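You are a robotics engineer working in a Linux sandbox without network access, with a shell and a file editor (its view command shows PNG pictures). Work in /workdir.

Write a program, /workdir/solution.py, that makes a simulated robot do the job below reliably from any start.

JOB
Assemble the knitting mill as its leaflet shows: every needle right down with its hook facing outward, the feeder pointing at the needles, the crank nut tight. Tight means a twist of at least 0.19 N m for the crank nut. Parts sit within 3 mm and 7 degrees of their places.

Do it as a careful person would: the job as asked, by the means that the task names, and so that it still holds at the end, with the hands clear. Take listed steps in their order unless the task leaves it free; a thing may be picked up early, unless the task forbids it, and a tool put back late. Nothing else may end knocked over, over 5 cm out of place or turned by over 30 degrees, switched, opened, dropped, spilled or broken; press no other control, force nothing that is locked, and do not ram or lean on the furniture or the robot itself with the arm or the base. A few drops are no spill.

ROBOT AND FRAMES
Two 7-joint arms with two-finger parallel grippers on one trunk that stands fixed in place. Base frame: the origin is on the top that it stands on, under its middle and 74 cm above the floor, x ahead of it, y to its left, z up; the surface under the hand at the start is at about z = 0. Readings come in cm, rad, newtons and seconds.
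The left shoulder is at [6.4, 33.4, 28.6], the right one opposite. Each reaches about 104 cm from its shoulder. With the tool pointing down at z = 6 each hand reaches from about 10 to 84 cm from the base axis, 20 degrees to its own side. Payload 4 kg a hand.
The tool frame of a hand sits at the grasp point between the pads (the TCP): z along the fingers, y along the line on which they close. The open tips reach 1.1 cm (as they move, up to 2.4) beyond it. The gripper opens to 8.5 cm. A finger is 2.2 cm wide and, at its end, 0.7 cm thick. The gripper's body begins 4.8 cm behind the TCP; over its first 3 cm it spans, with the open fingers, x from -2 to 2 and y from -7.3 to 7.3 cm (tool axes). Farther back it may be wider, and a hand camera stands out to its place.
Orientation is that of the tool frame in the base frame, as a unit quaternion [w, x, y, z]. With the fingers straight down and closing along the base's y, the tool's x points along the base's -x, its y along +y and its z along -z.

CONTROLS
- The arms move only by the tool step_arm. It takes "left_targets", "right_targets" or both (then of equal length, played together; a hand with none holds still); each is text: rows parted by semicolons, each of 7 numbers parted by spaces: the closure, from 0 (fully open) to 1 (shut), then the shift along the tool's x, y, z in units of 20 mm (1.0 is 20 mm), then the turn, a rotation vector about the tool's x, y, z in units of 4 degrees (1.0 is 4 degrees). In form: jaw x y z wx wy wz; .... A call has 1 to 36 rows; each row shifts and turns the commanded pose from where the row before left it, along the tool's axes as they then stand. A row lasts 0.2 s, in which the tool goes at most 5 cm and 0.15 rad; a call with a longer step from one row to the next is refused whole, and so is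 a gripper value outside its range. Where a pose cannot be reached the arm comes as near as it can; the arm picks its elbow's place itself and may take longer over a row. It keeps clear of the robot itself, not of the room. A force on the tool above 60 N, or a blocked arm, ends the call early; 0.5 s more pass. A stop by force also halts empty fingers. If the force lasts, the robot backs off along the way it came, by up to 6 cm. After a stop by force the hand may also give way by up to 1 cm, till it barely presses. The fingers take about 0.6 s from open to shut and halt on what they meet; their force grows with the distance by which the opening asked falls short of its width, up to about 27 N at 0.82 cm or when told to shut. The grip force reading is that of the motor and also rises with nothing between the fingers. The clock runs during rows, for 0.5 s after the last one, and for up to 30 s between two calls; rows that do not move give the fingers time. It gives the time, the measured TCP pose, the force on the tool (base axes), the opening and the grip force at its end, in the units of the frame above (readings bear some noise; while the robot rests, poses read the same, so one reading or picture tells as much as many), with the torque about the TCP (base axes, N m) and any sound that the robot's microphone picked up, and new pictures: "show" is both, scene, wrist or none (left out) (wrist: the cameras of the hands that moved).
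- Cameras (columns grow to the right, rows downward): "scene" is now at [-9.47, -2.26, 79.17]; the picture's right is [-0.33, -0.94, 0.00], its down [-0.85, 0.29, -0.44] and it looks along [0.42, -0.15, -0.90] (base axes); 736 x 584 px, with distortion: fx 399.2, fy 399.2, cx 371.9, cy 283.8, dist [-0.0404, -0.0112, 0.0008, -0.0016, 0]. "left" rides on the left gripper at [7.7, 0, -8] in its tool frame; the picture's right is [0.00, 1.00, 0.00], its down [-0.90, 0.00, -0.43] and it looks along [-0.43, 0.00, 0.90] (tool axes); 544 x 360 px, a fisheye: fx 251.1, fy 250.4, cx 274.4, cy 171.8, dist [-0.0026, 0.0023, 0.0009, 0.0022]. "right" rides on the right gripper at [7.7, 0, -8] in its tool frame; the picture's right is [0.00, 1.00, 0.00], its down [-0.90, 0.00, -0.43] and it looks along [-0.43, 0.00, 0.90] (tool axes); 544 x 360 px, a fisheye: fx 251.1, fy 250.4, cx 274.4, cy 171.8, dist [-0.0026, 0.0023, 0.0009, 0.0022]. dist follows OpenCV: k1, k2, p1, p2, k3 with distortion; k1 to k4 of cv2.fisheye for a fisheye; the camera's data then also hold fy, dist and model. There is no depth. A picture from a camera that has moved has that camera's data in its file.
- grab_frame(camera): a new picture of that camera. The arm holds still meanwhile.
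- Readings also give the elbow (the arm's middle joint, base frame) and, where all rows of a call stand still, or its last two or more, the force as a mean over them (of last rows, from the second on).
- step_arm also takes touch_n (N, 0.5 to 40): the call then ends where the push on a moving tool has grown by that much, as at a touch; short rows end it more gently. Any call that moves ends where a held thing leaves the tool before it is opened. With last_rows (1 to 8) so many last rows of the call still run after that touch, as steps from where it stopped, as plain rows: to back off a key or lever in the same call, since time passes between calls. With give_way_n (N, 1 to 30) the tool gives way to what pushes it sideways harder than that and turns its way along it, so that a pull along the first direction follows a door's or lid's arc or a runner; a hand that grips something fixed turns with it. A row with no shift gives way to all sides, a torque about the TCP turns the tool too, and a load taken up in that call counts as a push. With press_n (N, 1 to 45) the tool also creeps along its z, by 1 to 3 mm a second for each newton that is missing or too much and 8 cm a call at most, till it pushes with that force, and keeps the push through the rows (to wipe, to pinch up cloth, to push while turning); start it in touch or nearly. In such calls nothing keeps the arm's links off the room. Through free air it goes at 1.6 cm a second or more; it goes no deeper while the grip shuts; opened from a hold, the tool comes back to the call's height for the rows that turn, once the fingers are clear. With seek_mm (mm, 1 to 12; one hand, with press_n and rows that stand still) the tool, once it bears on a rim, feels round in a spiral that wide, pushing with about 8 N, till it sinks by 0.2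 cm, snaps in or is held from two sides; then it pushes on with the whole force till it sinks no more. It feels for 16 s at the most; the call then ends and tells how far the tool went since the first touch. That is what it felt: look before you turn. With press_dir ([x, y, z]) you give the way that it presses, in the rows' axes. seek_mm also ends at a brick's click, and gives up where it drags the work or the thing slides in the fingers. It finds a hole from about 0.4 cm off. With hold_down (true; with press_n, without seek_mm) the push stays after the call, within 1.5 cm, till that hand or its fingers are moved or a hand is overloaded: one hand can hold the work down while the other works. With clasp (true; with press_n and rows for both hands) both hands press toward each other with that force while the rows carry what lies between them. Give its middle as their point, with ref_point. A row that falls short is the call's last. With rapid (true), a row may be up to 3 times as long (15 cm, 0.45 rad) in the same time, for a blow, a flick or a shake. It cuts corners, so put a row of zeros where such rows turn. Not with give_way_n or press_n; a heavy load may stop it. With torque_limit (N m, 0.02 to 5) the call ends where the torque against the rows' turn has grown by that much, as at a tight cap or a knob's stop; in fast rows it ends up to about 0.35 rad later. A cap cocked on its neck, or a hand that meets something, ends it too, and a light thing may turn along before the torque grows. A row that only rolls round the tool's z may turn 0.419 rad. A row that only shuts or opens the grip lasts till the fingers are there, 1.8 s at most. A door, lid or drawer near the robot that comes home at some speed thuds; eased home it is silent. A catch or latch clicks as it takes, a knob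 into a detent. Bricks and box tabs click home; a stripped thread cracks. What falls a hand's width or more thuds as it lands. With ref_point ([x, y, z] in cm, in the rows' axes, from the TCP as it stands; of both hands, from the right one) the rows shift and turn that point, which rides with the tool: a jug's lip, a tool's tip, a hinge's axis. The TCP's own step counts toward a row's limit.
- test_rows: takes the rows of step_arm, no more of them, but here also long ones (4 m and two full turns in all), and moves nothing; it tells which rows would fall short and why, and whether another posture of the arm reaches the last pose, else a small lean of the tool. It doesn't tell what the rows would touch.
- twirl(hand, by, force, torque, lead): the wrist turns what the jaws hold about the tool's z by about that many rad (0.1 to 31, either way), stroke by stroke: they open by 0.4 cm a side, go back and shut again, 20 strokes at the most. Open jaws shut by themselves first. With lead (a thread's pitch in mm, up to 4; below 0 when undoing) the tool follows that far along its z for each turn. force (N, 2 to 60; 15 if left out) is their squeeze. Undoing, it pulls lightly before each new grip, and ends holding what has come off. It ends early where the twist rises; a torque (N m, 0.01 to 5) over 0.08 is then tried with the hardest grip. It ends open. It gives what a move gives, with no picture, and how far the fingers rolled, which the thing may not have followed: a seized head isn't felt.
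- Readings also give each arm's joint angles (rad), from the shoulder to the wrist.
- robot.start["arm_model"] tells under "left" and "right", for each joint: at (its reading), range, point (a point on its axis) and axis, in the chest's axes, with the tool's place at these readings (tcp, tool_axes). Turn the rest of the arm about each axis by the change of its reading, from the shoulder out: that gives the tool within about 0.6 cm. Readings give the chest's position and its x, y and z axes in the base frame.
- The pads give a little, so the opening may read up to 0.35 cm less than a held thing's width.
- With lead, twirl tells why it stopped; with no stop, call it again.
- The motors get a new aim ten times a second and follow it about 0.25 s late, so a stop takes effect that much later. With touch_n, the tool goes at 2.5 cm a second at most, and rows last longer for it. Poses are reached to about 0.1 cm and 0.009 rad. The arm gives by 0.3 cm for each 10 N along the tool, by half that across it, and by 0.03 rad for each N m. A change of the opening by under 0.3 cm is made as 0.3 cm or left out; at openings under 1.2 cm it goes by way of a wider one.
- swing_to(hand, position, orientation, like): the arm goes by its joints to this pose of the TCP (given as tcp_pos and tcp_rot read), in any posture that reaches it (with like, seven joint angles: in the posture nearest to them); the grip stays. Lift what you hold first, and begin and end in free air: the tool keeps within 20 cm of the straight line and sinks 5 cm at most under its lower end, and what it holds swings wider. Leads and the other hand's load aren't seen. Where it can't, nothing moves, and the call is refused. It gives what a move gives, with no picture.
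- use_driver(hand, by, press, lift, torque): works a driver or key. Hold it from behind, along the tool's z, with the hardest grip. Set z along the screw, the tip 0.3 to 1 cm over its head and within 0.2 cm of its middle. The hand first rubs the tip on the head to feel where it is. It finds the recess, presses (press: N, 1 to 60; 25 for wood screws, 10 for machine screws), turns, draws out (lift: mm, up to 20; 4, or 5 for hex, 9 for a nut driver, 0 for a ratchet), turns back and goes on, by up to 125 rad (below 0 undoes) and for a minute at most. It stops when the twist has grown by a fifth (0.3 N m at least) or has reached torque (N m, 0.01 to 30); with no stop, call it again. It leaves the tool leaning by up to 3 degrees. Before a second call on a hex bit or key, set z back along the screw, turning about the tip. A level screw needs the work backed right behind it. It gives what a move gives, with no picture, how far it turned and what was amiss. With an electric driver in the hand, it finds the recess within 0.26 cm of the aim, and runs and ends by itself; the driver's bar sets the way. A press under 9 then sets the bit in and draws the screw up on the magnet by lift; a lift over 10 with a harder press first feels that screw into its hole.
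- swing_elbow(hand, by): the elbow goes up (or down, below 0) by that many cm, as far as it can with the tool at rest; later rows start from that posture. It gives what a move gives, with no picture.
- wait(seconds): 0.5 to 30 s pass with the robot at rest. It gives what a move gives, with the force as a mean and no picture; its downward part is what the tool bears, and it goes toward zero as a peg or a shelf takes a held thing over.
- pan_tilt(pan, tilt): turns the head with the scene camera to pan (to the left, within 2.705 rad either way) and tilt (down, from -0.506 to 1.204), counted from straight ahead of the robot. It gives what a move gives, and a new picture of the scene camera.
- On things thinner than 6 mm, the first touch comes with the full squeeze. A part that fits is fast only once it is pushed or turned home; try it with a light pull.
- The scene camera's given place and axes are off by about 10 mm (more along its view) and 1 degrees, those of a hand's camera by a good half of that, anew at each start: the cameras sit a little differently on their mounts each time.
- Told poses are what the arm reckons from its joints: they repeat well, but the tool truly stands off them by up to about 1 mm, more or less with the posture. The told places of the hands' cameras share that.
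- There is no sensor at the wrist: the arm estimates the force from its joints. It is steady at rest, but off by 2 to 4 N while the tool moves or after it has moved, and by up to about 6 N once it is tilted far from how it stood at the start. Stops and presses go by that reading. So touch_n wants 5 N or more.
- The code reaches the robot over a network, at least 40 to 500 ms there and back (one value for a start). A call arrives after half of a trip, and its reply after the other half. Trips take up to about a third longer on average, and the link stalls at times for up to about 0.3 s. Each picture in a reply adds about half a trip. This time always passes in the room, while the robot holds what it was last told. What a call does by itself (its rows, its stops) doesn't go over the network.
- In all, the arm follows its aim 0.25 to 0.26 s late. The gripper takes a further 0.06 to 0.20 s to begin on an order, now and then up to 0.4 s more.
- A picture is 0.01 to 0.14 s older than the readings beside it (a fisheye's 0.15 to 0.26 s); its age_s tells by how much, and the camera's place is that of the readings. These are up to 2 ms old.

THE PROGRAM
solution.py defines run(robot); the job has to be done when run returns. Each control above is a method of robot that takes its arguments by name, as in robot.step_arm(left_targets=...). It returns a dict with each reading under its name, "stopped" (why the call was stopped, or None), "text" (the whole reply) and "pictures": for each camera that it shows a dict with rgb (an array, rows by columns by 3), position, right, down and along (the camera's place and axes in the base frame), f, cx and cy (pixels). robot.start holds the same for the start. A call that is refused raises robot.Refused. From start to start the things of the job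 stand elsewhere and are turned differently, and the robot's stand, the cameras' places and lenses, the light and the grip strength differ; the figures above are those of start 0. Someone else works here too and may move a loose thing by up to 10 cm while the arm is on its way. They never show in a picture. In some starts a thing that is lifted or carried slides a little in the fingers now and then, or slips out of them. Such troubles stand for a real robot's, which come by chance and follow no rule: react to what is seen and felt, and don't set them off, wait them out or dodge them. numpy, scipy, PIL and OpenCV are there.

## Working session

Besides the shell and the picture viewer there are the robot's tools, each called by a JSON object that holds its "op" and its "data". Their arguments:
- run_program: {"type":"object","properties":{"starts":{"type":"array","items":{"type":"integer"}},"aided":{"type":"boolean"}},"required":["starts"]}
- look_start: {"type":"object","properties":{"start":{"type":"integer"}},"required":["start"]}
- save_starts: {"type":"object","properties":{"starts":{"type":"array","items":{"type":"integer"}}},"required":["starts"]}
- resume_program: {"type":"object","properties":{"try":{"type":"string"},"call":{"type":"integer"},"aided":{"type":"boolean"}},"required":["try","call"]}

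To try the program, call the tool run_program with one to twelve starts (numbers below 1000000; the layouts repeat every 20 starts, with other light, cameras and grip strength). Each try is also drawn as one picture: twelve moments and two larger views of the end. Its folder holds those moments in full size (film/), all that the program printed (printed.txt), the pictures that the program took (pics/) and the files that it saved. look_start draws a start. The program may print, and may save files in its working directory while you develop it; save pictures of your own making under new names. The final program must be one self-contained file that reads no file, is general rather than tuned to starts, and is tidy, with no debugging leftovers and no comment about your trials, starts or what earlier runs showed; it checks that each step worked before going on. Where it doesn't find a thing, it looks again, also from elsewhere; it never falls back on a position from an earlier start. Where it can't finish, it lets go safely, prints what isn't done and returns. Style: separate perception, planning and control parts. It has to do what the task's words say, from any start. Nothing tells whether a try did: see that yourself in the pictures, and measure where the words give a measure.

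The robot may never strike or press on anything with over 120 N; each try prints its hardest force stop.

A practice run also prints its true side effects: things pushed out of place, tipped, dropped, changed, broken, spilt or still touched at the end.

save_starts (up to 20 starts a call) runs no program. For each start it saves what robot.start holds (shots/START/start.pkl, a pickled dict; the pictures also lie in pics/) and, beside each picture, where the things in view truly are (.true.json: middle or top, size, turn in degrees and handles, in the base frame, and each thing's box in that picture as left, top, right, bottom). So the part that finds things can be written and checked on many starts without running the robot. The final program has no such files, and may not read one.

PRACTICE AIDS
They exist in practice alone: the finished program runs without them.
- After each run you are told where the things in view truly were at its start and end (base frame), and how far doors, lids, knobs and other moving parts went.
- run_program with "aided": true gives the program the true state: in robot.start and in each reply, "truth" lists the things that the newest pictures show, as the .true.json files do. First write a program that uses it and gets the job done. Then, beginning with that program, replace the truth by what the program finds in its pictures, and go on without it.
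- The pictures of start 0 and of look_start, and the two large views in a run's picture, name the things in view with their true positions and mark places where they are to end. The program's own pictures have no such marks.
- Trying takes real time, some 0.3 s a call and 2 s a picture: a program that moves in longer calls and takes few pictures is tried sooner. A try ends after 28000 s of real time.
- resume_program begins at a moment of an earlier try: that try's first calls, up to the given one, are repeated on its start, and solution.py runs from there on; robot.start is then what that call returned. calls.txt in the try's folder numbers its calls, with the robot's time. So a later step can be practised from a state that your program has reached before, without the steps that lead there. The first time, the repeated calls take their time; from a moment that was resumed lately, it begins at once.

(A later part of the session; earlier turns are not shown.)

```bash
cd /workdir && cat src/c_perception.py
```

```text
# ======================================================================================
# Perception
# ======================================================================================

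Fit = namedtuple("Fit", "place quality count")

# Hue from, hue to, least and greatest saturation, least brightness.
COLOURS = {"teal": (165, 200, 0.36, 1.0, 0.07), "pink": (322, 357, 0.24, 0.8, 0.12),
           "red": (355, 375, 0.5, 1.0, 0.15), "brass": (30, 56, 0.58, 1.0, 0.13),
           "wood": (26, 54, 0.23, 0.6, 0.25), "cream": (0, 360, 0.0, 0.24, 0.68)}

# How far a fit may go from its guess: along x, y, z in cm, about x, y, z in degrees.
FREE = (1.0, 1.0, 1.0, 8.0, 8.0, 15.0)
LEVEL = (1.0, 1.0, 0.3, 0.02, 0.02, 15.0)
FLAT = (1.0, 1.0, 0.01, 0.02, 0.02, 15.0)


def told_camera(picture):
    return from_axes([picture[key] for key in ("right", "down", "along")], picture["position"])


def unhidden(points, eye, bodies, margin=-0.03):
    """Which points an eye can see past the bodies."""
    shown = np.ones(len(points), bool)
    for part, place in bodies:
        back = inverse(place)
        shown[shown] = ~part.hides(apply(back, points[shown]), apply(back, eye), margin)
    return shown


class View:
    """A picture with its camera's pose and, for a hand camera, the fingers in front of it."""

    def __init__(self, picture, camera, own_fingers=None):
        self.picture, self.camera, self.fingers = picture, camera, own_fingers
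        self.rgb = np.ascontiguousarray(picture["rgb"], np.float32) / 255
        self.light = self.rgb ** 2.2
        self.fisheye = picture["model"] == "fisheye"
        self.focal = np.array([picture["f"], picture["fy"]])
        self.centre = np.array([picture["cx"], picture["cy"]])

    @property
    def tool(self):
        return self.fingers.place

    @property
    def eye(self):
        return self.camera[:3, 3]

    def scale(self, point):
        """Pixels to the cm at a point."""
        return self.focal[0] / np.linalg.norm(point - self.eye)

    def project(self, points):
        local, k = apply(inverse(self.camera), points), self.picture["dist"]
        if self.fisheye:
            off_axis = np.maximum(np.linalg.norm(local[..., :2], axis=-1, keepdims=True), 1e-9)
            angle = np.arctan2(off_axis, local[..., 2:])
            flat = local[..., :2] / off_axis * angle * np.polyval([*k[::-1], 1], angle ** 2)
        else:
            flat = local[..., :2] / np.maximum(local[..., 2:], 1e-6)
            spread = np.minimum((flat ** 2).sum(-1, keepdims=True), 2)
            flat = flat * np.polyval([k[4], k[1], k[0], 1], spread)
        return self.centre + self.focal * flat

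    def gradients(self, points):
        """How the points' pixels change as they move along x, y and z."""
        pixels = self.project(points)
        return np.stack([self.project(points + step) - pixels for step in np.eye(3) / 100], -1) * 100

    def ray(self, pixel):
        flat = (np.asarray(pixel) - self.centre) / self.focal
        angle = max(np.linalg.norm(flat), 1e-9)
        forward = angle / np.tan(angle) if self.fisheye else 1.0
        return self.camera[:3, :3] @ unit([*flat, forward])

    def shows(self, points, bodies):
        """Which points lie in the picture with none of the bodies, nor the hand, in front."""
        pixels = self.project(points)
        shown = np.all((pixels > 8) & (pixels < np.array(self.rgb.shape[1::-1]) - 9), axis=1)
        shown &= np.linalg.norm((pixels - self.centre) / self.focal, axis=1) < 1.03
        if self.fingers:
            shown[shown] = unhidden(points[shown], self.eye, [self.fingers], 0.12)
        shown[shown] = unhidden(points[shown], self.eye, bodies)
        return shown

    def edges(self, part, place, others):
        """The visible edges of a part: points in its frame and their directions."""
        spacing = 3.5 / self.scale(apply(place, part.middle))
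        local, along = part.edges(apply(inverse(place), self.eye), spacing)
        shown = self.shows(apply(place, local), [Body(part, place), *others])
        return local[shown], along[shown]

    def normals(self, place, local, along):
        """The pixels of edge points and the directions across the edges there."""
        pixels = self.project(apply(place, local))
        ahead = self.project(apply(place, local + along / 100))
        return pixels, unit(ahead - pixels)[:, ::-1] * [1, -1]

    @cached_property
    def hsv(self):
        return cv2.cvtColor(cv2.GaussianBlur(self.rgb, (0, 0), 0.6), cv2.COLOR_RGB2HSV)

    def mask(self, colour):
        first, last, least, greatest, darkest = COLOURS[colour]
        hue, saturation, value = cv2.split(self.hsv)
        if colour == "cream":
            darkest *= np.percentile(value, 99)
        return (((hue - first) % 360 <= last - first) & (saturation >= least)
                & (saturation <= greatest) & (value > darkest))

    @cached_property
    def structure(self):
        soft = cv2.GaussianBlur(self.rgb, (0, 0), 0.9)
        across, down = (cv2.Sobel(soft, -1, *order) / 8 for order in ((1, 0), (0, 1)))
        return np.dstack([(a * b).sum(2) for a, b in ((across, across), (across, down), (down, down))])

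    def edginess(self, pixels, normals):
        """From 0 to 1, how much the picture looks like edges with these normals at the pixels."""
        xx, xy, yy = cv2.split(cv2.remap(self.structure, pixels.astype(np.float32), None,
                                         cv2.INTER_LINEAR))
        x, y = normals.T.astype(np.float32)
        across = np.maximum(xx * x * x + 2 * xy * x * y + yy * y * y, 0)
        strength = np.maximum(np.sqrt(across) - 1.5 * np.sqrt(np.maximum(xx + yy - across, 0)), 0)
        return strength / (strength + 0.025)

    def edge_offsets(self, pixels, normals, reach):
        """How far along their normals the picture's edges lie from the pixels (nan for none).
        Only in linear light does the steepest place lie on the true edge."""
        steps = np.arange(-reach - 1.5, reach + 1.51, 0.25)
        line = pixels[:, None] + steps[None, :, None] * normals[:, None]
        aside = 0.7 * normals[:, None, ::-1] * [1, -1]
        profile = sum(cv2.remap(self.light, (line + side).astype(np.float32), None, cv2.INTER_CUBIC)
                      for side in (aside, -aside)) / 2
        slope = 4 * np.linalg.norm(gaussian_filter1d(profile, 2.4, 1, 1, mode="nearest"), axis=2)
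        contrast = slope / np.sqrt(np.maximum(profile.mean(2), 0) + 0.01)
        before, middle, after = slope[:, :-2], slope[:, 1:-1], slope[:, 2:]
        peaks = (middle >= after) & (middle > before) & (contrast[:, 1:-1] > 0.022)
        nearness = np.exp(-0.5 * (steps[1:-1] / reach) ** 2) * (np.abs(steps[1:-1]) <= reach)
        merit = peaks * np.sqrt(contrast[:, 1:-1]) * nearness
        best = np.arange(len(pixels)), merit.argmax(1)
        bend = np.minimum(before[best] - 2 * middle[best] + after[best], -1e-9)
        offsets = steps[1:-1][best[1]] + 0.125 * (before[best] - after[best]) / bend
        return np.where(merit[best] > 0, offsets, np.nan)


def fit(view, part, guess, others, slack=FLAT, axes=None, focus=None, reaches=(4, 2.5, 1.5, 1.5)):
    """Moves a part until its edges lie on those in the picture. The slack is given along and
    about axes, by default the robot's at the part's middle. Edges near a focus count most. The
    quality is the share of the visible edge points that then lie on an edge."""
    axes = pose(apply(guess, part.middle)) if axes is None else axes
    stiffness = np.diag((0.8 / np.array(slack)) ** 2)
    step, place = np.zeros(6), guess
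    for round_, reach in enumerate(reaches):
        if round_ in (0, 2):
            local, along = view.edges(part, place, others)
        if len(local) < 6:
            return Fit(guess, 0.0, len(local))
        offsets = view.edge_offsets(*view.normals(place, local, along), reach)
        seen = np.isfinite(offsets)
        offsets, points = offsets[seen], apply(place, local[seen])
        normals = view.normals(place, local[seen], along[seen])[1]
        pull = np.einsum("ni,nij->nj", normals, view.gradients(points)) @ axes[:3, :3]
        slopes = np.c_[pull, np.radians(np.cross(apply(inverse(axes), points), pull))]
        weights = 1 if focus is None else 1 / (1 + ((points - focus) ** 2).sum(1) / 16)
        change = np.zeros(6)
        for scale in np.geomspace(reach, reach / 4, 8):
            weighted = slopes.T * weights / (1 + ((offsets - slopes @ change) / scale) ** 2)
            change = np.linalg.solve(weighted @ slopes + stiffness,
                                     weighted @ offsets - stiffness @ step)
        step = step + change
        place = axes @ twist(step) @ inverse(axes) @ guess
    return Fit(place, np.sum(np.abs(offsets - slopes @ change) < 0.7) / len(local), len(local))


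def search(view, part, guess, others, radius, yaws=(0,)):
    """The place, within a radius and turned by one of the yaws, that best matches the edges in the
    picture, and its score."""
    middle = apply(guess, part.middle)
    ticks = np.linspace(-radius, radius, 2 * int(np.ceil(radius * view.scale(middle) / 1.6)) + 1)
    grid = np.array([xy for xy in product(ticks, ticks) if np.hypot(*xy) <= radius * 1.01])
    best = 0.0, guess
    for yaw in yaws:
        place = pose(middle, yaw) @ pose(-middle) @ guess
        local, along = view.edges(part, place, others)
        if len(local) < 6:
            continue
        sparse = slice(None, None, 1 + len(local) // 200)
        local, along = local[sparse], along[sparse]
        pixels, normals = view.normals(place, local, along)
        moves = view.gradients(apply(place, local))[:, :, :2]
        spots = pixels + (grid @ moves.reshape(-1, 2).T).reshape(len(grid), -1, 2)
        scores = view.edginess(spots, normals).sum(1) / (len(local) + 5)
        if scores.max() > best[0]:
            best = scores.max(), shift(*grid[scores.argmax()]) @ place
    return best[1], best[0]


def yaws_to_try(view, part, place):
    step = np.degrees(3.5 / (part.radius * view.scale(apply(place, part.middle))))
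    return wrap(np.arange(0, max(part.period, 1), np.clip(step, 3, 15)), max(part.period, 1))


def colour_share(view, part, place, others):
    """The share of the part's visible bulk that has its colour in the picture."""
    eye = apply(inverse(place), view.eye)
    hidden = [solid.hides(part.bulk, eye, -0.03) for solid in part.solids[1:] if solid.top > 5]
    points = apply(place, part.bulk[~np.any(hidden, axis=0)] if hidden else part.bulk)
    columns, rows = np.round(view.project(points[view.shows(points, others)])).astype(int).T
    return view.mask(part.colour)[rows, columns].sum() / max(len(rows), 1)


class Scene:
    """Where the base and the other things are believed to be."""

    def __init__(self):
        self.base = None
        self.things = {}

    def fixtures(self):
        if self.base is None:
            return {}
        fixed = {part.name: Body(part, self.base) for part in (TABLE, BOARD, STOPS, BASE)}
        return {**fixed, LEAFLET.name: Body(LEAFLET, self.base @ LEAFLET_PLACE)}

    def __getitem__(self, name):
        return {**self.fixtures(), **self.things}[name]

    def note(self, name, part, place):
        """Takes in a new measurement. If the board has been shifted, all on it went along."""
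        if part is not BASE:
            self.things[name] = Body(part, place)
            return
        if self.base is not None and distance(self.base, place) > 0.6:
            moved = place @ inverse(self.base)
            self.things = {key: Body(body.part, moved @ body.place)
                           for key, body in self.things.items()}
        self.base = place

    def bodies(self, *without):
        known = {**self.fixtures(), **self.things}
        return [body for name, body in known.items() if name not in without]

    def screens(self, *without):
        """The bodies that can hide something from a camera."""
        return self.bodies(TABLE.name, BOARD.name, *without)

    def admits(self, point, eye):
        """Whether a point is over the table, and not a picture on the leaflet."""
        if self.base is None:
            return True
        return (TABLE.solids[0].outline.depth(apply(inverse(self.base), point)[:2]) > 0
                and unhidden(point[None], eye, [self[LEAFLET.name]])[0])

    def settled(self, place):
        """An upright part's place, let down onto what is under it."""
        return raised(place, self.floor(place[:3, 3], RACK.name) - place[2, 3])

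    def floor(self, point, *without):
        """The height of the flat top under a point."""
        tops = [place[2, 3] + part.solids[0].top for part, place in self.bodies(*without)
                if part is TABLE or part in (BOARD, BASE, RACK)
                and part.solids[0].outline.depth(apply(inverse(place), point)[:2]) > 0]
        return max(tops, default=BOARD_TOP)


def merit(found):
    return found.quality * found.count / (found.count + 10)


def guesses(view, part, scene, name):
    """Rough places for a part, from the patches of its colour that have about its size."""
    mask = cv2.morphologyEx(view.mask(part.colour).astype(np.uint8), cv2.MORPH_CLOSE, np.ones((3, 3)))
    _, _, stats, centres = cv2.connectedComponentsWithStats(mask)
    core = part.bulk.mean(0)
    rise = core[2] - part.cloud[:, 2].min()
    for centre, area in zip(centres[1:], stats[1:, cv2.CC_STAT_AREA]):
        ray = view.ray(centre)
        if area < 12 or ray[2] > -0.3:
            continue
        middle = view.eye + ray * (BOARD_TOP + rise - view.eye[2]) / ray[2]
        middle += ray * (scene.floor(middle, name) + rise - middle[2]) / ray[2]
        guess = pose(middle - core)
        outline = cv2.convexHull(view.project(apply(guess, part.bulk)).astype(np.float32))
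        if 0.12 < area / cv2.contourArea(outline) < 2.8 and scene.admits(middle, view.eye):
            yield guess


def measure(view, part, guess, scene, name, radius):
    """Fits a loose part that lies within a radius of the guess, turned any way."""
    others = scene.screens(name)
    yaws = yaws_to_try(view, part, guess)
    if part is CYLINDER:
        guess, radius = search(view, part, guess, others, radius, yaws[::6])[0], 0.4
    guess, _ = search(view, part, guess, others, radius, yaws)
    return fit(view, part, guess, others, LEVEL)


def find(view, part, scene, name=None):
    """All places in the picture where the part may be, the best first."""
    name = name or part.name
    fits = [measure(view, part, guess, scene, name, 0.8 + 0.25 * part.radius)
            for guess in guesses(view, part, scene, name)]
    others = scene.screens(name)
    return sorted((found for found in fits if found.quality > 0.3
                   and colour_share(view, part, found.place, others) > 0.4
                   and room([Body(part, found.place)], others) > -0.45),
                  key=merit, reverse=True)


def track(view, scene, name, radius, others=(), yaws=(0,), focus=None, slack=LEVEL):
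    """Fits a known thing again near where it was."""
    part, guess = scene[name]
    others = [*scene.screens(name), *others]
    guess, _ = search(view, part, guess, others, radius, yaws)
    return fit(view, part, guess, others, slack, focus=focus)


def rod_end(view, part, place):
    """The lower end of a held rod's near face: the point in its frame, and its row. That is the
    first step in colour on the way down from the fingers."""
    shaft = part.solids[0]
    facing = np.argmax(shaft.outline.normals @ apply(inverse(place), view.eye)[:2])
    middle = shaft.outline.normals[facing] * shaft.outline.offsets[facing]
    heights = np.arange(2.5, -3.0, -0.025)
    line = view.project(apply(place, at_height(np.tile(middle, (len(heights), 1)), heights)))
    lines = line + np.array([-2, 0, 2])[:, None, None] * [1, 0]
    profile = cv2.remap(view.light, lines.astype(np.float32), None, cv2.INTER_CUBIC).mean(0)
    stride = np.linalg.norm(np.diff(line, axis=0), axis=1).mean()
    slope = np.linalg.norm(gaussian_filter1d(profile, 0.7 / stride, 0, 1, mode="nearest"), axis=1)
    contrast = slope / stride / np.sqrt(np.maximum(profile.mean(1), 0) + 0.01)
    steps = [index for index in find_peaks(slope)[0] if contrast[index] > 0.05]
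    return np.r_[middle, shaft.bottom], line[steps[0], 1] if steps and stride > 0.03 else None


def held(view, load, contact):
    """Fits the part between the fingers. It may have slid down the pads or pivoted on them."""
    part, axes, place = load.part, view.tool @ contact, view.tool @ load.place

    def pivoted(angle):
        return axes @ turn(y=angle) @ inverse(axes) @ place

    if part in RODS:
        end, row = rod_end(view, part, place)
        if row is not None:
            choices = [(0, pivoted(angle)) for angle in np.arange(-1.5, 1.6, 0.1)]
            choices += [(0.7, place @ shift(z=-slide)) for slide in np.arange(-1.5, 2.5, 0.05)]
            place = min(choices, key=lambda choice: choice[0]
                        + abs(view.project(apply(choice[1], end))[1] - row))[1]
        return fit(view, part, place, [], (0.01, 0.05, 0.01, 0.7, 0.05, 0.3), axes)
    slack = (0.1, 0.05, 0.05, 0.7, 1.0, 5.0 if part in (RING, CYLINDER) else 1.0)
    choices = [(0.12, fit(view, part, place, [], slack, axes))]
    if choices[0][1].quality < 0.8:
        choices += [(-0.05 * slide - 0.005 * abs(angle),
                     fit(view, part, raised(pivoted(angle), -slide), [], slack, axes))
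                    for slide, angle in product((0, 0.2, 0.4, 0.6, 0.9), (0, -4, 4, -8, 8))]
    return max(choices, key=lambda choice: choice[0] + choice[1].quality)[1]


def camera_mount(views, sightings, mount):
    """Where a camera sits on its hand, and where the base stands, from fits of the base in views
    with the hand turned in different ways. The base's known height fixes the camera's."""
    relative = [inverse(view.camera) @ place for view, place in zip(views, sightings)]

    def unpack(x):
        return mount @ twist(x[:6]), pose((x[6], x[7], BOARD_TOP + BASE_HEIGHT), x[8])

    def misfit(x):
        new_mount, base = unpack(x)
        errors = [untwist(inverse(base) @ view.tool @ new_mount @ seen) / ([0.04] * 3 + [0.25] * 3)
                  for view, seen in zip(views, relative)]
        return np.r_[np.ravel(errors), x[:6] / ([0.6] * 3 + [0.7] * 3)]

    first = [0] * 6 + [*sightings[0][:2, 3], yaw_of(sightings[0])]
    result = least_squares(misfit, first, loss="soft_l1")
    return *unpack(result.x), np.abs(result.fun).max()
```

```bash
cd /workdir && cat src/d_planning.py src/e_control.py src/f_cell.py
```

```text
# ======================================================================================
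# Planning
# ======================================================================================

Grasp = namedtuple("Grasp", "tool contact width effort")
Plan = namedtuple("Plan", "cost arm grasp seat")
# Zones are the robot's own body and the bounds of the room, both drawn generously.
Obstacles = namedtuple("Obstacles", "things zones")

TAKING_GAP = 1.2
RELEASING_GAP = 0.62


class Chain:
    """An arm's joints."""

    def __init__(self, model, chest):
        self.rest, self.limits = np.array(model["at"]), np.array(model["range"])
        self.points = apply(chest, model["point"])
        self.axes = unit(np.array(model["axis"]) @ chest[:3, :3].T)
        self.tool = chest @ from_axes(model["tool_axes"], model["tcp"])
        self.shoulder = self.points[1]

    def forward(self, joints):
        """The tool's pose, and a point on each joint's axis with its direction."""
        rotation, offset, points, axes = np.eye(3), np.zeros(3), [], []
        for point, axis, angle in zip(self.points, self.axes, joints - self.rest):
            points.append(rotation @ point + offset)
            axes.append(rotation @ axis)
            rotation = rotation @ cv2.Rodrigues(angle * axis)[0]
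            offset = points[-1] - rotation @ point
        moved = pose(offset)
        moved[:3, :3] = rotation
        return moved @ self.tool, np.array(points), np.array(axes)

    def upright(self, tool):
        """Joint angles with the elbow on top that come roughly to a pose."""
        joints = np.array([0, 0.4, 0, 1.6, 0, 1.14, 0])
        _, points, axes = self.forward(joints)
        now, then = points[5] - points[0], apply(tool, [0, 0, -31]) - points[0]
        joints[0] = np.arctan2(np.cross(now, then)[2], now[:2] @ then[:2]) * axes[0, 2]
        joints[6] = np.radians(yaw_of(tool @ inverse(self.forward(joints)[0]))) * axes[6, 2]
        return joints

    def solve(self, tool, near=None):
        """Joint angles for a pose: near given ones, else with the elbow on top. None if there are
        none well within the joints' ranges."""
        joints = self.upright(tool) if near is None else np.array(near, float)
        free = [0, 1, 3, 4, 5, 6] if near is None else list(range(7))
        for _ in range(20):
            frame, points, axes = self.forward(joints)
            rotation = cv2.Rodrigues(tool[:3, :3] @ frame[:3, :3].T)[0].ravel()
            error = np.r_[tool[:3, 3] - frame[:3, 3], 30 * rotation]
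            if np.abs(error).max() < 0.05:
                joints = wrap(joints, 2 * np.pi)
                return joints if self.spare(joints).min() > 0.05 else None
            slopes = np.c_[np.cross(axes, frame[:3, 3] - points), 30 * axes].T[:, free]
            step = slopes.T @ np.linalg.solve(slopes @ slopes.T + np.eye(6), error)
            joints[free] += step * min(1.0, 0.6 / np.abs(step).max())
        return None

    def spare(self, joints):
        return np.minimum(joints - self.limits[:, 0], self.limits[:, 1] - joints)

    def bodies(self, joints, opening):
        tool, points, _ = self.forward(joints)
        return [*hand(tool, opening), link(points[1], points[3]), link(points[3], points[5])]


def strain(arm, tool, opening, obstacles):
    """How awkward it is to bring the hand straight down to a pose (inf if it can't be done), and
    the joint angles there."""
    joints = arm.chain.solve(tool)
    if joints is None or arm.chain.solve(raised(tool, 8), joints) is None:
        return np.inf, joints
    least = np.inf
    for rise in (0, 2.5, 7):
        tips, wrist = hand(raised(tool, rise), opening)
        least = min(least, room([wrist], obstacles.things), room([tips, wrist], obstacles.zones))
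        if least < 0.8 or room([tips], obstacles.things) < 0.06:
            return np.inf, joints
    tightness = np.maximum(1 - arm.chain.spare(joints) / 0.25, 0).sum()
    reach = np.linalg.norm(tool[:2, 3] - arm.chain.shoulder[:2])
    return tightness + max(3 - least, 0) + reach / 30 + max(reach - 55, 0) / 3, joints


def grasps(part, leans):
    """The tool's poses in the part's frame that hold it."""
    for grip, flip, lean in product(part.pinches, (0, 180), leans):
        contact = grip.frame @ turn(z=flip) @ turn(y=lean)
        bite = (grip.bite - 1.1 * abs(np.sin(np.radians(lean)))) / np.cos(np.radians(lean))
        tool = contact @ shift(z=bite - tip_reach(grip.width))
        yield Grasp(tool, contact, grip.width, grip.effort + abs(lean) / 8)


def best_plan(body, seats, options):
    """The easiest way to take a body to one of the seats. Each option is an arm with a grasp, the
    cost of choosing them and what is in that arm's way."""
    best = Plan(np.inf, None, None, None)
    order = sorted(range(len(seats)), key=lambda index: angle_between(body.place, seats[index]))
    for effort, arm, grasp, obstacles in sorted(options, key=lambda option: option[0]):
        if effort + 1.5 >= best.cost:
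            break
        around = Obstacles([*obstacles.things, body], obstacles.zones)
        cost, before = strain(arm, body.place @ grasp.tool, grasp.width + TAKING_GAP, around)
        for index in order:
            if effort + cost + 0.8 + angle_between(body.place, seats[index]) / 150 >= best.cost:
                break
            more, after = strain(arm, seats[index] @ grasp.tool, grasp.width + RELEASING_GAP, obstacles)
            if more < np.inf:
                total = effort + cost + more + np.abs(after - before).max() / 2.6
                best = min(best, Plan(total, arm, grasp, index), key=lambda plan: plan.cost)
    return best if best.arm else None


def carried(tool, opening, load):
    return hand(tool, opening) + ([Body(load.part, tool @ load.place)] if load else [])


def crossing(arm, target, obstacles):
    """The poses above the hand and above the target between which the joints can swing freely,
    and the joint angles at the second; None if there is no such height."""
    now = carried(arm.aim, arm.opening, arm.load)
    margins = [1.2] * len(obstacles.things) + [min(1.2, room(now, [zone]) - 0.5)
                                               for zone in obstacles.zones]

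    def free(tool):
        bodies = carried(tool, arm.opening, arm.load)
        return all(room(bodies, [obstacle]) > margin
                   for obstacle, margin in zip(obstacles.things + obstacles.zones, margins))

    for height in (0, *range(12, 46, 3)):
        ends = [raised(end, max(height - end[2, 3], 0)) for end in (arm.aim, target)]
        first, last = arm.chain.solve(ends[0], arm.joints), arm.chain.solve(ends[1])
        first = arm.joints if first is None and height <= arm.aim[2, 3] else first
        if first is None or last is None:
            continue
        count = 3 + int(np.abs(last - first).max() / 0.1)
        tools = [arm.chain.forward(joints)[0] for joints in np.linspace(first, last, count)]
        if all(map(free, tools[::4] + tools[2::4] + tools[1::2])):
            return *ends, last
    return None


def looking_at(point, yaw, away):
    """The tool's pose, pointing down, whose camera has a point in clear view from so far away."""
    return pose(point, yaw) @ DOWN @ shift(0.26 * away - 7.7, 0, 8 - 0.97 * away)


def vantage(arm, point, away, obstacles):
    """A pose from which the arm can look at a point, with the least turn of its joints."""
    choices = []
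    for yaw in range(0, 360, 45):
        tool = looking_at(point, yaw, away)
        joints = arm.chain.solve(tool)
        if joints is not None and room(hand(tool, arm.opening), obstacles.things + obstacles.zones) > 2:
            choices.append((np.abs(joints - arm.joints).max(), yaw, tool))
    return min(choices)[2] if choices else None


def circuit(arm, point, away, obstacles):
    """Three poses, a quarter turn apart, from which the arm can look at a point."""
    stations = {}
    for yaw in range(0, 360, 30):
        tool = looking_at(point, yaw, away)
        joints = arm.chain.solve(tool)
        if joints is not None and room(hand(tool, arm.opening), obstacles.things + obstacles.zones) > 2:
            stations[yaw] = tool, joints
    choices = []
    for first, way in product(stations, (90, -90)):
        yaws = [(first + index * way) % 360 for index in range(3)]
        if all(yaw in stations for yaw in yaws):
            path = [arm.joints] + [stations[yaw][1] for yaw in yaws]
            choices.append((np.abs(np.diff(path, axis=0)).max(1).sum(), yaws))
    return [stations[yaw][0] for yaw in min(choices)[1]] if choices else []


def hover(arm, goal, host, focus, clearance, obstacles):
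    """The pose near a goal from which the camera sees enough of the host, around a focus, past
    the held part. It lies at least the clearance above the goal."""
    marks = apply(host.place, host.part.edges(apply(inverse(host.place), focus + 20 * UP), 0.25)[0])
    marks = marks[np.argsort(np.linalg.norm(marks - focus, axis=1))[:150]]
    backward = unit(-goal[:3, 0] * [1, 1, 0])
    choices = []
    for back, rise in product((0, 2.5, 5, 8), (0, 2, 5)):
        tool = pose(back * backward) @ raised(goal, clearance + rise)
        bodies = carried(tool, arm.opening, arm.load)
        if back and (room(bodies, obstacles.things + obstacles.zones) < 0.6
                     or arm.chain.solve(tool) is None):
            continue
        eye = (tool @ arm.mount)[:3, 3]
        open_view = unhidden(marks, eye, obstacles.things)
        share = unhidden(marks[open_view], eye, bodies[::2], 0.1).sum() / max(open_view.sum(), 1)
        choices.append((10 * max(0.7 - share, 0) + (back + rise) / 10, back, rise, tool))
    return min(choices)[3]


# ======================================================================================
# Control
# ======================================================================================

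OPENINGS = (0, 0.85, 1.31, 1.73, 2.53, 3.4, 4.23, 5.91, 8.5)
CLOSURES = (1, 0.9, 0.85, 0.8, 0.7, 0.6, 0.5, 0.3, 0)
GIVE = 0.03  # cm for each newton along the tool


class Setback(Exception):
    """Something went wrong that another try may mend."""


class Arm:
    """One arm. Rows are steps from the commanded pose, so that pose is kept here as the aim."""

    def __init__(self, robot, side):
        start = robot.start
        self.robot, self.side, self.reading = robot, side, start
        chest = from_axes(start["chest axes"], start["chest position"])
        self.chain = Chain(start["arm_model"][side], chest)
        self.told_mount = inverse(self.chain.tool) @ told_camera(start["pictures"][side])
        self.mount = self.told_mount
        self.aim = self.measured
        self.closure = np.interp(self.opening, OPENINGS, CLOSURES)
        self.load, self.contact, self.width = None, None, 0.0

    def read(self, name):
        return np.array(self.reading[f"{self.side}_{name}"], float)

    @property
    def measured(self):
        frame = pose(self.read("tcp_pos"))
        frame[:3, :3] = Rotation.from_quat(np.roll(self.read("tcp_rot"), -1)).as_matrix()
        return frame

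    @property
    def joints(self):
        return self.read("joint angles")

    @property
    def opening(self):
        return max(float(self.read("opening")), 0.0)

    def look(self):
        picture = self.robot.grab_frame(camera=self.side)["pictures"][self.side]
        tool = told_camera(picture) @ inverse(self.told_mount)
        tool[:3, 3] = self.read("tcp_pos")
        return View(picture, tool @ self.mount, hand(tool, self.opening)[0])

    def call(self, method, **arguments):
        """Runs a control, and notices when the load is gone. Returns why it stopped, if it did."""
        try:
            self.reading = method(**arguments)
        except self.robot.Refused as refusal:
            raise Setback(f"the {self.side} arm refused a move: {refusal}") from None
        stopped = self.reading["stopped"] or ""
        if self.load and ("left the tool" in stopped or self.opening < self.width - 0.4):
            name, self.load, self.aim = self.load.part.name, None, self.measured
            raise Setback(f"the {name} slipped out of the fingers")
        return stopped

    def play(self, steps, **options):
        rows = [[self.closure, *step[:3] / 2, *step[3:] / 4] for step in steps]
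        text = "; ".join(" ".join(f"{value:.5f}" for value in row) for row in rows)
        return self.call(self.robot.step_arm, **{f"{self.side}_targets": text}, **options)

    def follow(self, target, stride, **options):
        """Goes straight toward a pose. Returns whether a touch ended it."""
        start, change = self.aim, untwist(inverse(self.aim) @ target)
        count = 1 + int(max(np.linalg.norm(change[:3]) / stride, np.linalg.norm(change[3:]) / 6))
        path = [start @ twist(change * share) for share in np.linspace(0, 1, count + 1)]
        steps = [untwist(inverse(a) @ b) for a, b in zip(path, path[1:])] + [np.zeros(6)]
        for first in range(0, len(steps), 36):
            stopped = self.play(steps[first:first + 36], **options)
            if "as much as was asked" in stopped:
                gone = untwist(inverse(start) @ self.measured)[:3]
                self.aim = start @ twist(change * (gone @ change[:3]) / (change[:3] @ change[:3] + 1e-9))
                return True
            if stopped:
                self.aim = self.measured
                raise Setback(f"the {self.side} arm {stopped}")
        self.aim = target
        return False

    def move(self, target):
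        """Goes straight through free air. A miss shows that the aim was not what it was taken for."""
        for _ in range(2):
            if distance(self.aim, target) < 0.02 and angle_between(self.aim, target) < 0.2:
                return
            self.follow(target, 2.0 if self.load else 3.0)
            miss = self.measured[:3, 3] - target[:3, 3]
            self.aim = pose(np.where(np.abs(miss) > 0.14, miss, 0)) @ target
            if angle_between(self.measured, target) > 1.2:
                self.aim = self.measured
            elif distance(self.aim, target) < 0.4:
                return
        raise Setback(f"the {self.side} arm fell short of a pose")

    def feel(self, target, stride=0.5, force=8):
        """Goes slowly toward a pose. Returns whether it met something on the way."""
        return self.follow(target, stride, touch_n=force)

    def swing(self, target, joints):
        quaternion = np.roll(Rotation.from_matrix(target[:3, :3]).as_quat(), 1)
        stopped = self.call(self.robot.swing_to, hand=self.side, position=target[:3, 3].tolist(),
                            orientation=quaternion.tolist(), like=joints.tolist())
        self.aim = target
        if stopped or distance(self.measured, target) > 0.5:
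            self.aim = self.measured
            raise Setback(f"the {self.side} arm did not finish a swing: {stopped}")

    def press(self, force, depth):
        """Sinks straight down, for as long as this depth takes, and pushes."""
        rows = [np.zeros(6)] * (4 + int(3 * depth))
        stopped = self.play(rows, press_n=force, press_dir=(-self.aim[2, :3]).tolist())
        basis = self.measured if stopped else self.aim
        self.aim = raised(basis, self.measured[2, 3] - GIVE * force - basis[2, 3])

    def open_to(self, width):
        self.load = None
        self.closure = np.interp(width, OPENINGS, CLOSURES)
        if abs(self.opening - width) > 0.2:
            self.play([np.zeros(6)])

    def take(self, part, place, grasp):
        """Shuts the fingers on a part. The load and the pads' contact are kept in the tool frame."""
        self.closure = 1.0
        self.play([np.zeros(6)])
        if not -0.35 < self.opening - grasp.width < 0.45:
            raise Setback(f"the fingers did not close on the {part.name}")
        miss = twist(untwist(inverse(self.measured) @ place @ grasp.tool) * [1, 0, 1, 0, 1, 0])
        self.load, self.width = Body(part, miss @ inverse(grasp.tool)), self.opening
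        self.contact = self.load.place @ grasp.contact

    def screw(self, torque, lead):
        """Turns what the fingers hold clockwise for a while. Returns whether it became tight."""
        self.load = None
        stopped = self.call(self.robot.twirl, hand=self.side, by=25, torque=torque, lead=lead)
        self.aim, self.closure = self.measured, np.interp(self.opening, OPENINGS, CLOSURES)
        return "torque asked" in stopped


class Cell:
    """Both arms in the room: one works while the other waits beside the board."""

    def __init__(self, robot):
        self.robot, self.scene = robot, Scene()
        self.arms = [Arm(robot, side) for side in ("left", "right")]

    def other(self, arm):
        return self.arms[arm is self.arms[0]]

    def berth(self, arm):
        side = 1 if arm.side == "left" else -1
        return pose(apply(self.scene.base, (6, 49 * side, 24)), 180) @ DOWN

    def obstacles(self, arm, *without, parked=False):
        other = self.other(arm)
        joints = other.chain.solve(self.berth(other)) if parked else other.joints
        zones = [Body(BOUNDS, self.scene.base), Body(TRUNK, np.eye(4))]
        return Obstacles(self.scene.bodies(*without), zones + other.chain.bodies(joints, other.opening))

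    def travel(self, arm, target):
        """Goes up, across and down to a pose."""
        route = crossing(arm, target, self.obstacles(arm))
        if route is None:
            raise Setback(f"the {arm.side} arm has no free way")
        start, end, joints = route
        arm.move(start)
        if distance(start, end) > 10 or np.abs(joints - arm.joints).max() > 0.4:
            arm.swing(end, joints)
        if end[2, 3] - target[2, 3] > 1:
            arm.move(raised(target, min(end[2, 3] - target[2, 3], 5)))
            if arm.feel(target):
                raise Setback(f"the {arm.side} hand met something on its way down")
        arm.move(target)

    def park(self, arm):
        if distance(arm.aim, self.berth(arm)) > 3:
            self.travel(arm, self.berth(arm))

    def engage(self, arm):
        self.park(self.other(arm))

    def look_at(self, arm, point, away):
        tool = vantage(arm, point, away, self.obstacles(arm))
        if tool is None:
            raise Setback(f"the {arm.side} arm cannot get a view")
        self.travel(arm, tool)
        return arm.look()
```

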